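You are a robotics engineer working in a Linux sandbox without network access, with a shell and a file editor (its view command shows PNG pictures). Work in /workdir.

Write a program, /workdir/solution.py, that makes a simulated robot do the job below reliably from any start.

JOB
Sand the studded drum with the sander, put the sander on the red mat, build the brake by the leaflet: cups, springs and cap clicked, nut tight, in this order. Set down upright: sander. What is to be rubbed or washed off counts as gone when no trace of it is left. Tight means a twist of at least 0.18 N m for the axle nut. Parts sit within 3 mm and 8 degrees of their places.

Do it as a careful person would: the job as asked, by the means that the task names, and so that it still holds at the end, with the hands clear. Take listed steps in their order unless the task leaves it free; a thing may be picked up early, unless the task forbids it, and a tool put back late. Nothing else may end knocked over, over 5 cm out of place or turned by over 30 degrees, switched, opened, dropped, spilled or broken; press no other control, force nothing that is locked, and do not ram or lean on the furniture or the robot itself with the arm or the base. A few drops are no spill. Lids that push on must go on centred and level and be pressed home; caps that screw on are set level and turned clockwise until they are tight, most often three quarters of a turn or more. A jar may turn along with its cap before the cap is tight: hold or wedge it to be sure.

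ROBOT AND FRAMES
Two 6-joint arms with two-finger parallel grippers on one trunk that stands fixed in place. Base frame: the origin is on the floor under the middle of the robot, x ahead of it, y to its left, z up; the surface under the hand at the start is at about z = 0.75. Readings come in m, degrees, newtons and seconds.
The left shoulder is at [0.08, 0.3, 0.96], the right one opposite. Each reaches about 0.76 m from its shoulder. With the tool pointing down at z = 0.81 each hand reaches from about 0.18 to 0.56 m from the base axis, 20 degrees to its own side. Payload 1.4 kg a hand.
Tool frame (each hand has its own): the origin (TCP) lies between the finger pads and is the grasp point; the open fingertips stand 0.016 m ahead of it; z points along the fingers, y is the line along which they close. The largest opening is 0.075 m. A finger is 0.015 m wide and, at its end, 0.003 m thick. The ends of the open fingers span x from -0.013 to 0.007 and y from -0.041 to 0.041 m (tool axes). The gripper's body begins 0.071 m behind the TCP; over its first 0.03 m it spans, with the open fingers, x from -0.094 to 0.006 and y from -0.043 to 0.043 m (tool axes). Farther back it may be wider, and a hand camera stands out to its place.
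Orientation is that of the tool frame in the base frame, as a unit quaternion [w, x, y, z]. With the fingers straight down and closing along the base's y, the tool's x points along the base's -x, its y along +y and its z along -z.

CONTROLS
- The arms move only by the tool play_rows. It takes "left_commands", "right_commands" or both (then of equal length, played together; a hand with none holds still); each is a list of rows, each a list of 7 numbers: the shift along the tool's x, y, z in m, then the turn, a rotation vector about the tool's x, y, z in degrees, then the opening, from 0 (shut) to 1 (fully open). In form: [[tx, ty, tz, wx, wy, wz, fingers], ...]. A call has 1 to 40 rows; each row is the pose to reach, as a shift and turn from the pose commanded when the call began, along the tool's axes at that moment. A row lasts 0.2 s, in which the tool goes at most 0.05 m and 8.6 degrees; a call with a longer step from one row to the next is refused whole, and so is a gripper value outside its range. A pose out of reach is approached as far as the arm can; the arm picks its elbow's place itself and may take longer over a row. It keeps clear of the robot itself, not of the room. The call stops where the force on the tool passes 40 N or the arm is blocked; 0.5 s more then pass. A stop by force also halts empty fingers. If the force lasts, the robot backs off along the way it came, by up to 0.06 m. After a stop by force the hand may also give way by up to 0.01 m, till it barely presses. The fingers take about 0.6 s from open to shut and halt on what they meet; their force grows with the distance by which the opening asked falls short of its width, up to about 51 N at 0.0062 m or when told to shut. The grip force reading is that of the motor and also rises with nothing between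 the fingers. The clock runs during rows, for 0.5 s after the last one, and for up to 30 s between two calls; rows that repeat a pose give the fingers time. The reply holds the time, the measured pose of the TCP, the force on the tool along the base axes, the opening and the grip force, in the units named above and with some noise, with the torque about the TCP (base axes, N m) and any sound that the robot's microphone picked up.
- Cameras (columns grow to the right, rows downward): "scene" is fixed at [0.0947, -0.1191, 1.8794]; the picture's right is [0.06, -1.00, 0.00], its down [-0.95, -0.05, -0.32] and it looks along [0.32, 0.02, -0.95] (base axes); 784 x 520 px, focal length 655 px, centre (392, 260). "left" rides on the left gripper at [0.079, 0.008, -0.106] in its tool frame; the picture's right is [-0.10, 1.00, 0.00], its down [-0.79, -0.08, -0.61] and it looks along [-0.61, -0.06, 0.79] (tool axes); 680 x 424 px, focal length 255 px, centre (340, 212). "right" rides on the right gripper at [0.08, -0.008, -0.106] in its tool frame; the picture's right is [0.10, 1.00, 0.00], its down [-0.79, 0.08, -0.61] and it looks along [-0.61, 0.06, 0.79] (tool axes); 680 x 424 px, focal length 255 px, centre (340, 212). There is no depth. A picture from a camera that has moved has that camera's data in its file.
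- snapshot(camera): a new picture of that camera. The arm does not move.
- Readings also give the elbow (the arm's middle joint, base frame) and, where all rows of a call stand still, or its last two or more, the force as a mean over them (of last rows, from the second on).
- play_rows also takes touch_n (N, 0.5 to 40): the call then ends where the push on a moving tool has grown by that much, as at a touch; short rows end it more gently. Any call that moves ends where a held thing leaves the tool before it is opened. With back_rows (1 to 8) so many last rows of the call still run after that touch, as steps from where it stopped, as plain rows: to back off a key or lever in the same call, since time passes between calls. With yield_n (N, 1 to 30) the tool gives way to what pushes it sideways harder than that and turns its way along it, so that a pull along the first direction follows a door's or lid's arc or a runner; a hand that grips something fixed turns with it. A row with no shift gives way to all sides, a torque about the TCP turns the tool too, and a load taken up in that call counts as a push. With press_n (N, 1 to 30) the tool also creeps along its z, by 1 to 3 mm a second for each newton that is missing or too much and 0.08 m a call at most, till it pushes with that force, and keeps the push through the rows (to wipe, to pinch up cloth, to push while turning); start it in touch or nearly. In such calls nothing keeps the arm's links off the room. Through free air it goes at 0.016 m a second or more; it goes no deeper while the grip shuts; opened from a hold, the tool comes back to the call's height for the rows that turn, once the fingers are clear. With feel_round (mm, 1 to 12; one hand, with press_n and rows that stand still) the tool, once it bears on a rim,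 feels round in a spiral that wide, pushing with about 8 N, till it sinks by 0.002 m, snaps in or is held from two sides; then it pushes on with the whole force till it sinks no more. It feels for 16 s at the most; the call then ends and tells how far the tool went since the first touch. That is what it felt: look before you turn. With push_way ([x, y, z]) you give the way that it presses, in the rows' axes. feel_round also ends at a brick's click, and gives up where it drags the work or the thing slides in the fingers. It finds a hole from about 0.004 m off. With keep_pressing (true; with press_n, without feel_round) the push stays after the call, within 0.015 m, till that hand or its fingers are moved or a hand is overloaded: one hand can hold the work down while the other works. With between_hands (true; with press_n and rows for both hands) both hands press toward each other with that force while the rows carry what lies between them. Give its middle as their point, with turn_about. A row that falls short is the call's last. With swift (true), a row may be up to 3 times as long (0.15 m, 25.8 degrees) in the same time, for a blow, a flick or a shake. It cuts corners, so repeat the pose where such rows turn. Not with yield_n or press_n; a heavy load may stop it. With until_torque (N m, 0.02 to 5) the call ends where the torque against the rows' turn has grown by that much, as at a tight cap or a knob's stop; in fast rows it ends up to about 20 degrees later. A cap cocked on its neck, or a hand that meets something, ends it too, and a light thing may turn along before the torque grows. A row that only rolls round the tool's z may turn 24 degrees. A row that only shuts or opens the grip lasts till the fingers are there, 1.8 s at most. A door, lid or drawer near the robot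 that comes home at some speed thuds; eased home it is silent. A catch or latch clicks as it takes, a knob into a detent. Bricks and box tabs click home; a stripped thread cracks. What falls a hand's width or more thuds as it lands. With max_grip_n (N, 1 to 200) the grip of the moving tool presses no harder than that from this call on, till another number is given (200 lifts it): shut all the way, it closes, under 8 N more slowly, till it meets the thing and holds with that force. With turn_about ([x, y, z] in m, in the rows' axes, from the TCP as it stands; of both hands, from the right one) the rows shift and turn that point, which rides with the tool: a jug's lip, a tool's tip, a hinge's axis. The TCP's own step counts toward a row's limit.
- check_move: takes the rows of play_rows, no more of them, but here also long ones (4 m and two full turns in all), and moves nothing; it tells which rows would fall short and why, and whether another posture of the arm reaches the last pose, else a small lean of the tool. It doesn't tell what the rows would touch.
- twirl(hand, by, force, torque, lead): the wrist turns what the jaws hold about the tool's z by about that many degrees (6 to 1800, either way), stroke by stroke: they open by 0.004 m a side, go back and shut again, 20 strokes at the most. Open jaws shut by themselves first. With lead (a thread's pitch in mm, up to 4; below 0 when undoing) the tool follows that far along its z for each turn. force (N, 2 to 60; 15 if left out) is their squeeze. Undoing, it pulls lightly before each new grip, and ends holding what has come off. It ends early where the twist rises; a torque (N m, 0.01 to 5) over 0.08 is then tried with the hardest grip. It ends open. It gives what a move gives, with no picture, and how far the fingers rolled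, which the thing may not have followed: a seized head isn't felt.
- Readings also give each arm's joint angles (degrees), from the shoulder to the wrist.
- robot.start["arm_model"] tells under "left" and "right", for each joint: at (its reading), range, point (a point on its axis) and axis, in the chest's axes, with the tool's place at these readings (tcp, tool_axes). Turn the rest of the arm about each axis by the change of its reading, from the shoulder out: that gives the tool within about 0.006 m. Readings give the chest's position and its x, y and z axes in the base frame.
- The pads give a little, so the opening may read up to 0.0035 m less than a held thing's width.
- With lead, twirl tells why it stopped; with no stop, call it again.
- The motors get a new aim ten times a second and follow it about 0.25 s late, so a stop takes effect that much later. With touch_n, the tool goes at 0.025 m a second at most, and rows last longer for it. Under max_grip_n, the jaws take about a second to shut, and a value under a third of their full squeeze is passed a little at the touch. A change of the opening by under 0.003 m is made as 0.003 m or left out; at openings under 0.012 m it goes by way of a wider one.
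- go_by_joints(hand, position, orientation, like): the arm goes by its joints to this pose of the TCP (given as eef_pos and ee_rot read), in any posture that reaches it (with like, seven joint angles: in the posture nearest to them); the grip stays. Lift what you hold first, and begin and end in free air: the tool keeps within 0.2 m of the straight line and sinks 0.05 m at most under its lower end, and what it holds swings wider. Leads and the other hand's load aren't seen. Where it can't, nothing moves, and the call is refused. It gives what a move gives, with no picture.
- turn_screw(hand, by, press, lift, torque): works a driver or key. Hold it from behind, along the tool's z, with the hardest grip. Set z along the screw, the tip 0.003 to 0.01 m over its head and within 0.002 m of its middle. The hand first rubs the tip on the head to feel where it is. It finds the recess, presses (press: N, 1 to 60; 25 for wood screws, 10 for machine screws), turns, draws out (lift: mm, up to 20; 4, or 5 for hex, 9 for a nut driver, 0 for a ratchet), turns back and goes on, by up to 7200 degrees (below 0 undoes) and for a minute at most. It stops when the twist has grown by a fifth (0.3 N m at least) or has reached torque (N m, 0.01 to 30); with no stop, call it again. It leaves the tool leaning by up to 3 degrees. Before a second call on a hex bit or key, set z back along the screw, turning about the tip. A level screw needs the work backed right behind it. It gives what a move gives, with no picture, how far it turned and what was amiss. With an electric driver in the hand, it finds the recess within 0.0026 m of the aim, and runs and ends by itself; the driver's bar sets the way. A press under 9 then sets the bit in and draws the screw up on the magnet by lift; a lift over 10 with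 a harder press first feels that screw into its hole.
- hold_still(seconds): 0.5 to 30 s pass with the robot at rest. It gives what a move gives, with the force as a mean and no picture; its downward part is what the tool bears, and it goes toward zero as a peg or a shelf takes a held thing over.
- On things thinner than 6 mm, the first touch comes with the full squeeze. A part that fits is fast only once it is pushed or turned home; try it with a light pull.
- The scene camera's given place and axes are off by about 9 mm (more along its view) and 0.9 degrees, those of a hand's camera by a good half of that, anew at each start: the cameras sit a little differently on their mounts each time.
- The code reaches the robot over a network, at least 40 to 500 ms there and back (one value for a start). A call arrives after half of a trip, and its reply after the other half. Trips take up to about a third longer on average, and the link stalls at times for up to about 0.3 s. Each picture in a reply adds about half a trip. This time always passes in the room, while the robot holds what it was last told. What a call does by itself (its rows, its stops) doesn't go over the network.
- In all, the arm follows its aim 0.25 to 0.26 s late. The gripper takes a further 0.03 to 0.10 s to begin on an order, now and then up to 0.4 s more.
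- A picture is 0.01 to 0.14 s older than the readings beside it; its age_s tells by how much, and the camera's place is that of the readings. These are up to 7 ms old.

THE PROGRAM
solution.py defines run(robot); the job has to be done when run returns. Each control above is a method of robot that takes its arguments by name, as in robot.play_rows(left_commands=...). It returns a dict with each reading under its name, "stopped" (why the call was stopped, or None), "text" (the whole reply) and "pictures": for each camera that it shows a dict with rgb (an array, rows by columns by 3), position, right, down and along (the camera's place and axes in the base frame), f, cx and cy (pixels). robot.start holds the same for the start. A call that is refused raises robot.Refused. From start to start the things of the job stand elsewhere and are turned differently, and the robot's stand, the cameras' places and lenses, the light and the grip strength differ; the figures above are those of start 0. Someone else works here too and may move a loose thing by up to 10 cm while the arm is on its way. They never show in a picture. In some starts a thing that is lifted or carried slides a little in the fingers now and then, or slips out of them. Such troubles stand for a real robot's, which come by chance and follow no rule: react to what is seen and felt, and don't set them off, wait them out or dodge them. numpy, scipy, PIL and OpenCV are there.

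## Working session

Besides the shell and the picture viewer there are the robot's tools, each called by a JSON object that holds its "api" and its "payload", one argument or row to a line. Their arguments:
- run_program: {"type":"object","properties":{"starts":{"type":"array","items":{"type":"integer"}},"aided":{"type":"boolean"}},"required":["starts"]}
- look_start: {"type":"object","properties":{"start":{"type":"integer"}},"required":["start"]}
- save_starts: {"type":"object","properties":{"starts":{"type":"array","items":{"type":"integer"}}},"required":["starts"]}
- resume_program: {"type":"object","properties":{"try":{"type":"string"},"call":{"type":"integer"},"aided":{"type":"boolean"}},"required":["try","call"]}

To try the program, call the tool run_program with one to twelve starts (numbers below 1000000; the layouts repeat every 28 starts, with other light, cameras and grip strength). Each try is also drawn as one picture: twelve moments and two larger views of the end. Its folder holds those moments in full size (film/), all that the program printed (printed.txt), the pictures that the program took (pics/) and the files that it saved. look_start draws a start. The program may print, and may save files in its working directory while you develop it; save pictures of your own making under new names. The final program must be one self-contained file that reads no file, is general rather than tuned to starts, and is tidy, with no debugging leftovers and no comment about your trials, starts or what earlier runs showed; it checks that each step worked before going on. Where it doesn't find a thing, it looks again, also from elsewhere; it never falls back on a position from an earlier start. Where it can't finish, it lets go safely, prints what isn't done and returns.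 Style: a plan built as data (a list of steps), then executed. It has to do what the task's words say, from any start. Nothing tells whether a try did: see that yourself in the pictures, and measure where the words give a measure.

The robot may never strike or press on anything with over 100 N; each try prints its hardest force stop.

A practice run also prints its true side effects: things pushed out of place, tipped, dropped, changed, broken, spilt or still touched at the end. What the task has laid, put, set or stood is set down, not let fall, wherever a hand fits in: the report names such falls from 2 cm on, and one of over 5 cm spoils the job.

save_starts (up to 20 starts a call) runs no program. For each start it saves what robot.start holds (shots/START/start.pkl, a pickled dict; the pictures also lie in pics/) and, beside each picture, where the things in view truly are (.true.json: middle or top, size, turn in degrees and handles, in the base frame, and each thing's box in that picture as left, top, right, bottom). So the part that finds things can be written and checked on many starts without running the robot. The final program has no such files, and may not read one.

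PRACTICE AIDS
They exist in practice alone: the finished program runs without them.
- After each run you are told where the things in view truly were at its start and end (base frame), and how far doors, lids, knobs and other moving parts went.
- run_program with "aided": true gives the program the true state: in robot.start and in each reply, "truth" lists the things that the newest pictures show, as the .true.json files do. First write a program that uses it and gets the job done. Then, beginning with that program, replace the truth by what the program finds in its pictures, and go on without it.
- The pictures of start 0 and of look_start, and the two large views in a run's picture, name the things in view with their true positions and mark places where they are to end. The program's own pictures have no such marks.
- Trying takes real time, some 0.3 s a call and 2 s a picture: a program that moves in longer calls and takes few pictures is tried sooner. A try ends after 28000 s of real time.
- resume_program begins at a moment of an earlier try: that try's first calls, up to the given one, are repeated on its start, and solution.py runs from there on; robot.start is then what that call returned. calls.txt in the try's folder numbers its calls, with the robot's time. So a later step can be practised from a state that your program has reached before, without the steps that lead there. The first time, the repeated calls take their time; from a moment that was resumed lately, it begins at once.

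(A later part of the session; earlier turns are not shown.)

```bash
cd /workdir && cat src/l_moves.py
```

```text
# ---------------------------------------------------------------------------------------------
# Taking, setting down, fitting and pressing.
# ---------------------------------------------------------------------------------------------

GRIP_POINT = np.array([0.0, 0.0, 11.0])
RESTING, JUST_SEATED, ASTRAY = np.array([[2, 2, 0.3, 0.1, 0.1, 3], [1, 1, 1.5, 1.5, 1.5, 1.5], [5, 5, 4, 7, 7, 7]])   # doubts
SPRING_REACH = 612.0   # farther from the shoulder, the arm is too unsteady to lift a spring


def distance_from(hand, thing):
    return np.hypot(*(thing.pose[:3, 3] - shoulder(hand.side))[:2])


def close_on(cell, thing, hand, grasp, source):
    """Brings the jaws round a thing, which counts as lying at a pose, and shuts them; gives how far off they are."""
    thing.base = thing.base @ inv(thing.pose) @ source
    jaws = min(grasp.width + thing.kind.spare, FULL_OPENING)

    def at(back):
        return backed(thing.pose @ grasp.pose, back)

    def look(reach):
        if not cell.look(hand, [thing], reach):
            raise Lost(thing)
        if thing.kind is SPRING and twist(thing.pose, source) > 22:
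            raise Failed("the spring has rolled over")

    cell.travel(hand, cell.room(hand).clear_of(at(0), 50), min(jaws + 20, FULL_OPENING))
    look(24)
    hand.go(at(24), 12, jaws)
    look(8)
    hand.settle(at(22), GRIP_POINT, (2.0, 4), 3)
    hand.go(at(0), 6)
    if hand.settle(at(0), GRIP_POINT, (1.8, 1.2)) > 5:
        hand.shunned.append(at(0))
        raise Failed(f"something is in the way at the {thing.kind.name}")
    if finger_height(at(0), jaws) < (3.2 if thing.kind is SPRING else 2):
        hand.bears, hand.push = GRIP_POINT, -3 * UP
        hand.follow([hand.joints_for(shift(z=-2) @ at(0))] * 2)
    hand.play([hand.aim], 0)
    hand.push = np.zeros(3)
    LOG("took", thing.kind.name, hand.side, "off", pose_step(inv(hand.pose) @ at(0)), "opening", hand.opening, hand.force)
    return pose_step(inv(hand.pose) @ at(0))


def grip(cell, thing, leg):
    hand, grasp = leg.hand, leg.grasp
    off = close_on(cell, thing, hand, grasp, leg.source)
    if not -5 < hand.opening - grasp.width < 3:
        hand.shunned.append(hand.pose)
        hand.play([hand.aim], grasp.width + thing.kind.spare)
        raise Lost(thing)
    hand.held, hand.grasp = thing, grasp
    pivot = shift(*GRIP_POINT) @ ry(angle_of(*(way_back(hand.pose) @ hand.pose[:3, :3])[[2, 0]]))
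    rolled = shift(z=BARREL_HEIGHT) @ rx(grasp.roll) @ shift(z=-BARREL_HEIGHT)
    thing.put(step_pose(off * [1, 0, 1, 0, 1, 0]) @ inv(grasp.pose) @ rolled, [1.5, 0.6, 1.5, 3.0, 3.0, 1.5], hand, pivot)


def tug(cell, thing):
    """Pinches what the fingertips can reach of a far thing, and draws it nearer along the bench."""
    hand, grasp, source = best_hold(cell, thing, thing.kind.tugs, thing.kind.spare)
    close_on(cell, thing, hand, grasp, source)
    room, points = cell.room(hand, [thing]), np.r_[apply(thing.pose, thing.kind.points[::10]), apply(hand.pose, finger_points(30))]
    inward = heading(shoulder(hand.side) - thing.pose[:3, 3])
    ways = [(rz(inward + aside) @ shift(length))[:3, 3] for aside in (0, -20, 20, -40, 40) for length in (55, 40, 25)]
    way = max(ways, key=lambda way: 5 * room.gap(points + np.linspace(way / 3, way, 4)[:, None], far=12).min()
              + (way @ rz(inward)[:3, 0]) - 100 * np.isnan(room.joints(shift(*way) @ hand.pose)).any())
    LOG("tug", way, grasp.width)
    hand.push = -2 * UP * (finger_height(hand.pose, hand.opening) < 3)
    hand.go(shift(*way) @ hand.pose, 6)
    let_go(hand, thing.kind.spare + 10)
    thing.put(shift(*way) @ thing.pose, RESTING)
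    raise Lost(thing, "was out of reach and has been drawn nearer")


def height_on_spindle(cell, thing):
    """How high up the spindle a thing is; infinite if it is elsewhere."""
    place = apply(inv(cell.plate.pose), thing.pose[:3, 3])
    return place[2] if np.hypot(*place[:2]) < 12 else np.inf


def threaded(cell, thing):
    return height_on_spindle(cell, thing) < SHOULDER_TOP - 4


def take(cell, thing, leg):
    hand = leg.hand
    grip(cell, thing, leg)
    hand.weight, hand.bears = thing.kind.weight, apply(thing.base, thing.kind.middle)
    if not threaded(cell, thing):
        hand.go(cell.room(hand).raised(hand.pose, hand.pose[2, 3] + 35), 12)
    cell.look(hand, [thing])


def let_go(hand, spare):
    hand.weight, hand.held = 0.0, None
    hand.relax()
    hand.play([hand.aim], hand.opening + spare)


def tool_for(hand, pose):
    """The pose of the tool at which what it holds is at a pose."""
    return pose @ inv(hand.held.pose) @ hand.pose


def set_down(cell, hand, pose):
    thing = hand.held
    for floor in (other for other in cell.things if other.kind in (MAT, BEARING) and not other.holder):
        if np.linalg.norm((floor.pose - pose)[:2, 3]) < 15:
            place = inv(floor.pose) @ pose
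            cell.travel(hand, cell.room(hand).raised(tool_for(hand, shift(z=25) @ pose), tool_for(hand, shift(z=55) @ pose)[2, 3]))
            if not cell.look(hand, [floor], 24):
                raise Lost(floor)
            pose = shift(*(floor.pose @ place - pose)[:2, 3]) @ pose
    cell.travel(hand, tool_for(hand, shift(z=25) @ pose))
    cell.look(hand, [thing])
    hand.go(tool_for(hand, shift(z=5) @ pose), 8)
    hand.settle(tool_for(hand, shift(z=4) @ pose), GRIP_POINT, (2, 2), 3)
    hand.push = -1.5 * UP
    hand.go(tool_for(hand, shift(z=-1) @ pose), 3)
    miss = (thing.pose - pose)[:3, 3]
    LOG("down", miss, hand.force)
    let_go(hand, thing.kind.spare)
    thing.put(shift(*miss[:2]) @ pose, RESTING + (thing.kind is SPRING) * np.array([0, 0, 0.5, 3, 3, 0]))
    cell.back_off(hand, 35)
    if not cell.look(hand, [thing], 16):
        raise Lost(thing)


def unload(cell, hand):
    """Lays down a thing that hangs so badly in the hand that it cannot be set down as it should stand."""
    thing, room = hand.held, cell.room(hand)
    middle = apply(inv(hand.pose) @ thing.pose, thing.kind.middle)
    poses, costs = [], []
    for (place, cost), yaw, pitch, roll in itertools.product(open_places(cell, thing), (-30, 0, 30), PITCHES, range(-90, 91, 45)):
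        pose = tool_pose([0, 0, 0], heading(place - shoulder(hand.side)) + yaw, pitch, roll)
        lowest = apply(pose, np.r_[room.load, finger_points(hand.opening + thing.kind.spare)])[:, 2].min()
        poses.append(shift(*(place - apply(pose, middle))[:2], -lowest) @ pose)
        costs.append(cost + apply(poses[-1], middle)[2] / 3)
    poses = np.array(poses)
    costs = costs + strain(room.joints(poses)) + np.where(room.free(shift(z=8) @ poses, hand.opening) > 5, 0, np.inf)
    if costs.min() == np.inf:
        raise Failed(f"there is no room for the {thing.kind.name}")
    cell.travel(hand, shift(z=30) @ poses[costs.argmin()])
    hand.go(poses[costs.argmin()], 4)
    let_go(hand, thing.kind.spare)
    thing.put(thing.pose, ASTRAY)
    raise Lost(thing, "hung badly in the hand and has been laid down")


def fetch(cell, thing, goals, rise=0.0):
    """Takes a thing so that it can be brought to one of some poses; gives that last leg."""
    if thing.kind is SPRING and not thing.holder and min(distance_from(hand, thing) for hand in cell.hands) > SPRING_REACH:
        tug(cell, thing)
    for count in range(10):
        leg = route(cell, thing, goals, rise, max(4.5 - 0.7 * count, 0.5))
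        if not leg and thing.holder in cell.hands:
            unload(cell, thing.holder)
        elif not leg:
            tug(cell, thing)
        elif leg.hand.held is not thing:
            take(cell, thing, leg)
        elif leg.final:
            return leg
        else:
            set_down(cell, leg.hand, leg.target)
    raise Failed(f"no good hold on the {thing.kind.name}")


def put_aside(cell, thing, goal=None):
    """Sets a thing down on an open part of the bench, if it can be, off the drum's way to a goal."""
    drum, goal = cell.the(DRUM), apply(cell.plate.pose, [*LIFTING_AREA.mean(0), 0])[:2] if goal is None else goal
    spots = (bench_spots(cell, thing, lambda spot: drum.holder or path_gaps(drum, goal[None], spot[None, :2])[0] > 55)
             or bench_spots(cell, thing))
    spots = [spot for spot, _ in spots]
    if not spots:
        raise Failed(f"there is no room for the {thing.kind.name}")
    leg = fetch(cell, thing, (np.array(spots)[:, None] @ thing.kind.turns[::len(thing.kind.turns) // 12 + 1]).reshape(-1, 4, 4))
    set_down(cell, leg.hand, leg.target)


def stand_up(cell, thing):
    """Turns a thing that has tipped over most of the way back, and lets it settle on the bench."""
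    leaning = shift(z=-apply(rx(-70), thing.kind.points)[:, 2].min()) @ rx(-70)
    spots = np.array([spot for spot, _ in bench_spots(cell, thing)]).reshape(-1, 4, 4)
    leg = fetch(cell, thing, spots @ leaning)
    set_down(cell, leg.hand, leg.target)
    raise Lost(thing, "had tipped over and has been set up again")


@dataclass(eq=False)
class Seat:
    """Where a part belongs, in the plate's frame."""
    kind: Kind
    poses: np.ndarray
    entry: float          # how far above that it meets its mate
    clear: float = 20.0   # from how much higher it has to come straight down
    point: tuple = (0, 0, 0)   # the point of it that is steered
    bite: float = 3.8     # how far past its mate's edge it is surely in
    slack: float = 2.3    # how far above it may stop
    forces: tuple = ()    # with which it is pressed home
    clicks: bool = False
    spare: float = 5.0    # how far the jaws open to let it go
    captive: bool = False   # on the spindle, where it can only be too high
    doubt: float = 2.0    # about its place in the hand, along the line of sight

    @property
    def deep(self):
        return self.entry > 30


class Insertion:
    """Lowers a held thing to a depth above a pose on the plate."""

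    taps, capture = 24, 1.1   # the most taps, and from how far off one of them goes in

    def __init__(self, cell, thing, seat, goal, depth=0.0):
        self.cell, self.thing, self.hand, self.seat, self.goal, self.depth = cell, thing, thing.holder, seat, goal, depth
        self.point, self.shallow = apply(goal, seat.point), seat.entry < depth + 6
        self.probe, self.misses = apply(thing.base, seat.point), []

    def at(self, height, aside=(0, 0), tilt=(0, 0)):
        moved = shift(*self.point + [*aside, height]) @ turn([*tilt, 0]) @ shift(*-self.point)
        return tool_for(self.hand, self.cell.plate.pose @ moved @ self.goal)

    @property
    def off(self):
        return apply(inv(self.cell.plate.pose) @ self.thing.pose, self.seat.point) - self.point

    @property
    def down(self):
        return self.off[2] < self.depth + self.seat.slack

    @property
    def well_in(self):
        return self.off[2] < self.seat.entry - self.seat.bite

    def look(self):
        before = self.thing.pose
        self.cell.look(self.hand, [*self.cell.marks, self.thing])
        if twist(before, self.thing.pose) > 25:
            raise Failed(f"the {self.thing.kind.name} has turned in the hand")

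    def hover(self, height, aside, tolerance, tries):
        point = apply(inv(self.hand.pose) @ self.thing.pose, self.seat.point)
        self.hand.settle(self.at(height, aside), point, tolerance, tries)

    def sink(self, aside, force=3.0, step=8.0):
        """Goes down by a short stretch; a hard push is let up again at once. Tells how far it got."""
        hand, before, aims = self.hand, self.off[2], []
        hand.bears = apply(inv(hand.pose) @ self.thing.pose, self.thing.kind.middle)
        strengths = (force, force, force, 3, 3) if force > 3 else (3,) * 4 if hand.push.any() else (0, 0, 1.5, 3, 3)
        for share, strength in zip((0.4, 0.75, 1, 1, 1), strengths):
            hand.push = -strength * UP
            aims += hand.lead([hand.joints_for(self.at(max(before - share * step, self.depth - 2 - 2 * bool(self.depth)), aside))])
        trouble = hand.play(aims, swift=force > 3)
        LOG("sink", np.array(aside), force, self.off, pose_step(inv(self.cell.plate.pose) @ self.thing.pose @ inv(self.goal))[3:], hand.force, TT(self.thing), (trouble or "")[:40])
        return before - self.off[2]

    def approach(self):
        """Comes over the entry; gives the doubt that is left about its place, which is widest along the line of sight."""
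        height = self.seat.entry + self.seat.clear
        self.cell.travel(self.hand, self.at(height))
        self.look()
        self.hand.go(self.at(height - 4), 8)
        self.hover(height - 8, (0, 0), (2, 4), 3)
        sight = unit((inv(self.cell.plate.pose) @ self.hand.eye)[:2, 3] - self.point[:2])
        return np.array([sight / self.seat.doubt, [sight[1] / 1.1, -sight[0] / 1.1]])

    def rise(self, height, aside):
        self.hand.push = np.zeros(3)
        self.hand.go(self.at(height, aside), 8)

    def tap(self, aside, look):
        """Comes down till something stops it, or it is well in."""
        entry = self.seat.entry
        self.rise(entry + 5, aside)
        if look:
            self.look()
        self.hover(entry + 3.5, aside, (0.8, 2.5), 4)
        while self.sink(aside) > 2 and self.off[2] > max(entry - 4, self.depth + 2):
            pass

    def enter(self):
        """Taps about the entry, at the likeliest places first, till the thing goes in."""
        asides = np.mgrid[-6:6.1:0.5, -6:6.1:0.5].reshape(2, -1).T
        chances = np.exp(-0.5 * np.square(asides @ self.approach().T).sum(1))
        if self.depth and self.shallow:
            self.tap(-4 * unit(self.point[:2] + [0.1, 0]), True)
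            if self.went_in():
                return
        for attempt in range(self.taps):
            aim = asides[chances.argmax()]
            self.tap(aim, attempt % 4 == 0)
            if np.linalg.norm(self.off[:2] - aim) > 12:
                break
            if self.went_in():
                return
            for place, sureness in ((self.off[:2], 0.7), (aim, 0.25)):
                chances *= 1 - sureness * np.exp(-np.square((asides - place) / self.capture).sum(1))
        raise Failed(f"the {self.thing.kind.name} does not go in")

    def went_in(self):
        """The camera's depth is rough, so a tap is also compared with those that have missed."""
        if self.well_in or not (self.shallow or self.seat.deep):
            return self.well_in
        level, mouth = apply(forward(self.hand.side, self.hand.joints), self.probe)[2], self.seat.entry + 1.5 * self.seat.deep
        LOG("level", level, np.array(self.misses))
        if self.misses and level < np.median(self.misses) - 1.4 and self.off[2] < mouth:
            if self.seat.deep:   # it has wedged
                self.sink(self.off[:2], 8.0)
            if self.down or self.well_in:
                return True
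        if self.off[2] < mouth + 2.5:
            self.misses.append(level)
        return False

    def slide(self):
        """Follows the mate down, pushing as hard as the fit asks."""
        force, moved_at = 3.0, 3.0
        while force < 36:
            gain = self.sink(self.off[:2] * 0.6, force, 12.0)
            if gain > 1.5:
                moved_at = force
            if gain < 5:
                if self.off[2] < self.depth + 7 and gain <= 1.5 and force > moved_at:
                    self.look()
                    if self.down:
                        return
                force += 3
        raise Failed(f"the {self.thing.kind.name} is stuck")

    def run(self):
        try:
            if not threaded(self.cell, self.thing):
                self.enter()
            if not self.down and not self.shallow:
                self.slide()
            if self.thing.kind is SPRING:   # its hooks have play in their holes
                self.hover(self.off[2], (0, 0), (1.3, 3), 3)
        except (Lost, NoWay):
            raise
        except Failed:
            self.withdraw()
            raise

    def withdraw(self):
        """Draws the thing out; one that has jammed on the spindle is left there for a fresh grip."""
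        self.hand.shunned.append(self.at(self.depth))
        if self.seat.deep and self.well_in:
            place = shift(z=self.off[2]) @ self.goal
            let_go(self.hand, self.seat.spare)
            return self.thing.put(place, JUST_SEATED + [0, 0, 3, 0, 0, 0], self.cell.plate)
        self.hand.relax()
        self.hand.go(self.cell.room(self.hand).raised(self.hand.pose, self.hand.pose[2, 3] + self.seat.entry + 20 - self.off[2]), 8)


def stiff_way(side, joints, point, most=10.0):
    """The way to push down on a point: leaning towards the line from the wrist, which would give way otherwise."""
    line = point - link_poses(side, joints)[3][:3, 3]
    slant = np.radians(min(angle_of(-line[2], np.hypot(*line[:2])), most))
    return unit(line * [1, 1, 0]) * np.sin(slant) - UP * np.cos(slant)


def bear_down(hand, forces):
    """Pushes down and lets up again, ever harder, till something clicks."""
    start, clicks = hand.pose, hand.clicks
    way = stiff_way(hand.side, hand.joints, apply(forward(hand.side, hand.joints), hand.bears))
    for force in forces:
        sunk = min(apply(hand.pose, hand.bears)[2] - apply(start, hand.bears)[2], 0)
        joints, aims = hand.joints_for(shift(z=sunk) @ start), []
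        for strength in (6, 6, force, force, force, force, 3):
            hand.push = strength * way
            aims += hand.lead([joints])
        trouble = hand.play(aims, swift=True)
        LOG("bear", force, (trouble or "")[:60], hand.force, apply(hand.pose, hand.bears) - apply(start, hand.bears))
        if hand.clicks > clicks or trouble:
            break
    hand.relax()


def press(cell, thing, home, forces):
    """Presses a thing home with the fingertips of a hand, and gives that hand."""
    hand, touch, source = best_hold(cell, thing, thing.kind.touches, 0)
    turned, clicks = inv(thing.pose) @ source, hand.clicks

    def at(height):
        """A round thing that sits cocked is pressed on its high side."""
        place, lever = thing.pose @ turned, thing.kind.points[:, 0].max() / 3 * (len(thing.kind.turns) > 6)
        return shift(z=height) @ place @ shift(lever * np.clip(12 * place[2, 0], -1, 1)) @ touch.pose

    cell.travel(hand, at(20), touch.width)
    cell.look(hand, [*cell.marks, thing])
    hand.go(at(5), 8)
    cell.look(hand, [*cell.marks, thing])
    hand.settle(at(4), TIP_EDGE, (0.9, 2))
    hand.bears, hand.push = TIP_EDGE, -2.5 * UP
    hand.follow([hand.joints_for(at(height)) for height in (2, 0, -1, -1)])
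    LOG("on", apply(inv(thing.pose) @ hand.pose, TIP_EDGE))
    if thing.kind is SPRING and hand.clicks == clicks:   # it may lean on its hooks
        hand.settle(shift(*(home - thing.pose)[:2, 3] @ home[:2, 1] * home[:2, 1]) @ at(-1), TIP_EDGE, (1.3, 4), 3)
        LOG("centred", apply(inv(home) @ hand.pose, TIP_EDGE))
    if hand.clicks == clicks:
        bear_down(hand, forces)
    cell.back_off(hand, 35)
    return hand
```

```bash
cd /workdir && cat src/r_job.py
```

```text
# ---------------------------------------------------------------------------------------------
# The steps of the job. Each can be begun again after a mishap, and checks its own result.
# ---------------------------------------------------------------------------------------------


def sand_drum(cell):
    drum, rusty, tried = cell.the(DRUM), EIGHTHS, {angle: [] for angle in EIGHTHS}
    if cell.setbacks >= 2 or distance_from(nearer_hand(cell, drum), drum) > SANDING_REACH:
        empty_hands(cell)
        bring_drum_near(cell, drum)
    outward = heading(drum.pose[:3, 3] - shoulder(nearer_hand(cell, drum).side))
    hand = fetch(cell, cell.the(SANDER), shift(*drum.pose[:2, 3], 100) @ rz(outward) @ spins(4), 10).hand
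    for _ in range(6):
        rusty = rusty_ones(cell, hand, drum, rusty)
        if not len(rusty):
            return
        for angle in rusty:
            with contextlib.suppress(NoWay):
                rub(cell, hand, drum, angle, tried[angle])
    raise Failed("some rust is left on the drum")


def put_sander_on_mat(cell):
    sander, mat = cell.the(SANDER), cell.the(MAT)
    leg = fetch(cell, sander, mat.pose @ shift(z=5) @ spins(24))
    set_down(cell, leg.hand, leg.target)
    if np.linalg.norm((sander.pose - mat.pose)[:2, 3]) > 15:
        raise Failed("the sander is not on the mat")


def seated_pose(cell, seat):
    """Of a seat's poses, the one nearest to its thing."""
    return min(seat.poses, key=functools.partial(twist, inv(cell.plate.pose) @ cell.fitted[seat].pose))


def off_seat(cell, seat, pressed):
    """How far a fitted thing is from its seat, as a share of what is allowed; before it is pressed it may sit higher."""
    thing, pose = cell.fitted[seat], cell.plate.pose @ seated_pose(cell, seat)
    off = apply(thing.pose, thing.kind.middle) - apply(pose, thing.kind.middle)
    LOG("sits", off, lean(inv(pose) @ thing.pose), TT(thing))
    if seat.captive:
        return max(off[2], 0) / (4 if seat.deep else 2.9 if pressed else seat.entry + 4)
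    tilt = lean(inv(pose) @ thing.pose) / (30 if thing.kind is SPRING else 8 if pressed else 15)
    return max(tilt, np.linalg.norm(off) / 2.9 if pressed else max(np.hypot(*off[:2]) / 3.5, abs(off[2]) / (seat.entry + 1)))


def check_seat(cell, hand, seat, pressed=True):
    """Makes sure that a thing is in its seat; where one picture leaves doubt, others are taken from other sides."""
    thing = cell.fitted[seat]
    things = list(dict.fromkeys([*cell.marks, thing]))
    heights = np.arange(0, seat.entry + 1, 3) if seat.forces else ()
    if cell.look(hand, things, heights=heights) and off_seat(cell, seat, pressed) < (0.7 if pressed else 1):
        return
    thing.loosen([0, 0, 4, 0, 0, 0] if seat.captive else ASTRAY)
    sightings = 0
    for _, pose in itertools.islice(outlooks(cell, hand, apply(thing.pose, thing.kind.middle)), 3):
        with contextlib.suppress(NoWay):
            cell.travel(hand, pose)
            sightings += cell.look(hand, things, heights=heights)
    if sightings < 2 and seat.captive:
        return
    if sightings < 2 or off_seat(cell, seat, pressed) >= 1:
        del cell.fitted[seat]
        if sightings < 2:
            raise Lost(thing, "is not in its seat")
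        if thing.kind is CYLINDER:
            put_aside(cell, thing)
        raise Failed(f"the {thing.kind.name} sat askew")


def insert(cell, seat, thing):
    """Brings a loose part to its seat and lets it go there; gives the hand that did it."""
    leg = fetch(cell, thing, cell.plate.pose @ seat.poses, seat.entry + seat.clear)
    hand, goal, clicks = leg.hand, inv(cell.plate.pose) @ leg.target, leg.hand.clicks
    Insertion(cell, thing, seat, goal, leg.grasp.above).run()
    if seat.forces and hand.clicks == clicks and not (seat.clicks and leg.grasp.above):
        bear_down(hand, seat.forces[:3])
    if hand.clicks > clicks:
        cell.clicked.add(thing)
    height = (inv(cell.plate.pose @ goal) @ thing.pose)[2, 3]
    let_go(hand, seat.spare)
    cell.fitted[seat] = thing
    thing.put(goal, JUST_SEATED + [0, 0, max(height, 0), 5 * (seat.kind is SPRING), 0, 0], cell.plate)
    cell.back_off(hand, 40)
    return hand


def has_entered(cell, seat, thing):
    """Whether a thing is so far down the spindle that it needs no more than a press."""
    return height_on_spindle(cell, thing) - seat.poses[0, 2, 3] < (seat.entry - seat.bite if seat.forces else 2.5)


def press_home(cell, hand, seat):
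    """Presses a thing till it clicks or, if it is not made to click, till it is seen to be home."""
    thing = cell.fitted[seat]
    for count, allowed in enumerate((0, 0.55, 0.55, 0.7, 0.9)):
        if thing in cell.clicked:
            cell.look(hand, [*cell.marks, thing])
            return
        check_seat(cell, hand, seat, False)
        if not seat.clicks and off_seat(cell, seat, True) < allowed:
            return
        if count and seat.captive and not has_entered(cell, seat, thing):
            del cell.fitted[seat]
            break
        if count < 4:
            clicks = sum(each.clicks for each in cell.hands)
            hand = press(cell, thing, cell.plate.pose @ seated_pose(cell, seat), seat.forces)
            play = [0, 0, 1, 5 * (seat.kind is SPRING), 0, 0] if seat.clicks else [0, 0, 3, 2, 2, 0]
            thing.put(seated_pose(cell, seat), JUST_SEATED + play, cell.plate)
            if sum(each.clicks for each in cell.hands) > clicks:
                cell.clicked.add(thing)
    if seat.clicks:
        del cell.fitted[seat]
    raise Failed(f"the {thing.kind.name} does not go home")


def fit(cell, seat):
    hand = nearer_hand(cell, cell.plate)
    if seat not in cell.fitted:
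        thing = min((thing for thing in cell.things if thing.kind is seat.kind and thing not in cell.fitted.values()),
                    key=lambda thing: (not thing.holder, height_on_spindle(cell, thing), np.linalg.norm((thing.pose - cell.the(DRUM).pose)[:2, 3])))
        if seat.captive and thing.holder not in cell.hands and has_entered(cell, seat, thing):   # it has slipped in
            thing.put(seat.poses[0], JUST_SEATED, cell.plate)
            cell.fitted[seat] = thing
        else:
            hand = insert(cell, seat, thing)
    (press_home if seat.forces else check_seat)(cell, hand, seat)


def bring_drum_near(cell, drum):
    goal = lifting_place(cell, drum)
    for thing, gap in in_the_way(cell, drum, goal[None, :2, 3]).items():
        if gap[0] < 10 and movable(cell, thing):
            put_aside(cell, thing, goal[:2, 3])
    slide_drum(cell, drum, goal)


def fit_drum(cell, seat):
    drum = cell.the(DRUM)
    for _ in range(4):
        plan = carry_plan(cell, drum, drum.pose @ DRUM.turns, np.zeros(4))
        if plan:
            break
        bring_drum_near(cell, drum)
    else:
        raise Failed("the drum cannot be brought within reach of both hands")
    place, grasps, goal = plan
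    goal = inv(cell.plate.pose) @ goal
    try:
        yoke = take_drum(cell, drum, place, grasps)
        yoke.bear((5, 9, 11))
        yoke.settle(shift(z=25) @ yoke.place, (8, 6, 2), 10)
        Lowering(cell, drum, seat, goal).run()
        yoke.bear((7, 3, 0))
    except Failed:
        leave_drum(cell, drum, shift(*drum.pose[:2, 3]) @ rz(heading(drum.pose[:3, 0])), None, JUST_FOUND)
        raise
    turned = rz(heading((inv(cell.plate.pose @ goal) @ drum.pose)[:3, 0]))
    leave_drum(cell, drum, goal @ turned, cell.plate, [0.5, 0.5, 1.5, 0.3, 0.3, 3])
    cell.fitted[seat] = drum
    cell.look(cell.hands[0], [drum])
    check_seat(cell, cell.hands[1], seat)


def tighten_nut(cell):
    tighten(cell, cell.the(NUT))


# ---------------------------------------------------------------------------------------------
# The plan, and its execution.
# ---------------------------------------------------------------------------------------------

ANY_WAY, ACROSS = spins(24), rz([90, -90])
CLICK = {"forces": (14, 20, 25, 30), "clicks": True}


@dataclass
class Step:
    words: str
    action: object
    seat: Seat = None

    def do(self, cell):
        self.action(cell, *[self.seat] if self.seat else [])


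PLAN = [
    Step("find the things", survey),
    Step("sand the drum", sand_drum),
    Step("put the sander on the red mat", put_sander_on_mat),
    Step("set the wheel cylinder in its pocket", fit, Seat(CYLINDER, shift(POCKET, 0, DECK) @ ACROSS, 4.2, doubt=3.0)),
    *(Step(f"lay the {kind.name} on its pins", fit, Seat(kind, shift(z=SHOE_WEB)[None], 11, point=(0, side * HOLD_DOWN[1], 0)))
      for kind, side in ((RIGHT_SHOE, -1), (LEFT_SHOE, 1))),
    *(Step(f"click the {name} cup on", fit, Seat(CUP, shift(0, side * HOLD_DOWN[1], SHOE_WEB + 2.1) @ ANY_WAY, 7.8, slack=4, **CLICK))
      for name, side in (("right", -1), ("left", 1))),
    *(Step(f"click the {name} spring in", fit,
           Seat(SPRING, shift(side * SPRING_HOLE[0], 0, SHOE_WEB + 7.3) @ ACROSS, 7.5, point=(0, 0, -13), slack=4, **CLICK))
      for name, side in (("far", 1), ("near", -1))),
    Step("slide the inner bearing down the spindle", fit,
         Seat(BEARING, shift(z=COLLAR_TOP) @ ANY_WAY, SHOULDER_TOP - COLLAR_TOP, 32, captive=True)),
    Step("slide the spacer down the spindle", fit,
         Seat(SPACER, shift(z=COLLAR_TOP + 12) @ ANY_WAY, SHOULDER_TOP - COLLAR_TOP - 12, 32, captive=True)),
    Step("lower the drum over the shoes", fit_drum, Seat(DRUM, shift(z=DRUM_FOOT) @ ANY_WAY, 44, 85, (0, 0, 40), captive=True)),
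    Step("press the outer bearing into the hub", fit,
         Seat(BEARING, shift(z=127) @ ANY_WAY, 11.5, 32, bite=1.7, forces=(10, 18, 25, 29, 29), spare=8, captive=True)),
    Step("lay the washer on", fit, Seat(WASHER, shift(z=139) @ ANY_WAY, 17.4, 15, spare=8, captive=True)),
    Step("set the nut on the spindle", fit, Seat(NUT, shift(z=NUT_START) @ ANY_WAY, 5.4, spare=8)),
    Step("tighten the nut", tighten_nut),
    Step("click the cap on", fit, Seat(CAP, shift(z=133) @ ANY_WAY, 6, 35, spare=8, **CLICK)),
]
ATTEMPTS = 14


def free_hands(cell):
    for hand in cell.hands:
        if not hand.parked:
            hand.weight *= bool(hand.held)
            hand.relax()
            if not hand.held and hand.jaws == 0:
                hand.play([hand.aim], hand.opening + 10)
            cell.back_off(hand, 40 * (cell.room(hand).free(hand.pose[None], hand.opening)[0] < WAY_MARGIN))


def empty_hands(cell):
    for hand in cell.hands:
        if hand.held:
            put_aside(cell, hand.held)


def recover(cell, failure):
    """Frees the hands, finds what was lost, sets down what is held and sets up what has tipped over."""
    free_hands(cell)
    for thing in list(cell.lost):
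        find_again(cell, thing)
        cell.lost.remove(thing)
    if not isinstance(failure, Lost):
        empty_hands(cell)
    for thing in cell.things:
        if thing.kind in TIPPED:
            empty_hands(cell)
            stand_up(cell, thing)


def carry_out(cell, step):
    """Does a step, beginning it again after a mishap; raises Failed if it cannot be done."""
    failure = None
    for cell.setbacks in range(ATTEMPTS):
        try:
            if failure:
                recover(cell, failure)
            return step.do(cell)
        except Failed as error:
            failure = error
            print(f"{step.words}: {failure}")
            LOG("FAILED", step.words, failure, WHERE())
            if isinstance(failure, Hopeless):
                break
            if isinstance(failure, Lost):
                cell.lost.add(failure.thing)
    raise failure


def run(robot):
    cell = Cell(robot)
    for number, step in enumerate(PLAN):
        try:
            carry_out(cell, step)
        except Failed:
            with contextlib.suppress(Failed):
                free_hands(cell)
                empty_hands(cell)
            print("Not done:", "; ".join(step.words for step in PLAN[number:]))
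            break
    else:
        print("The job is done.")
    with contextlib.suppress(Failed):
        cell.park_all()
```

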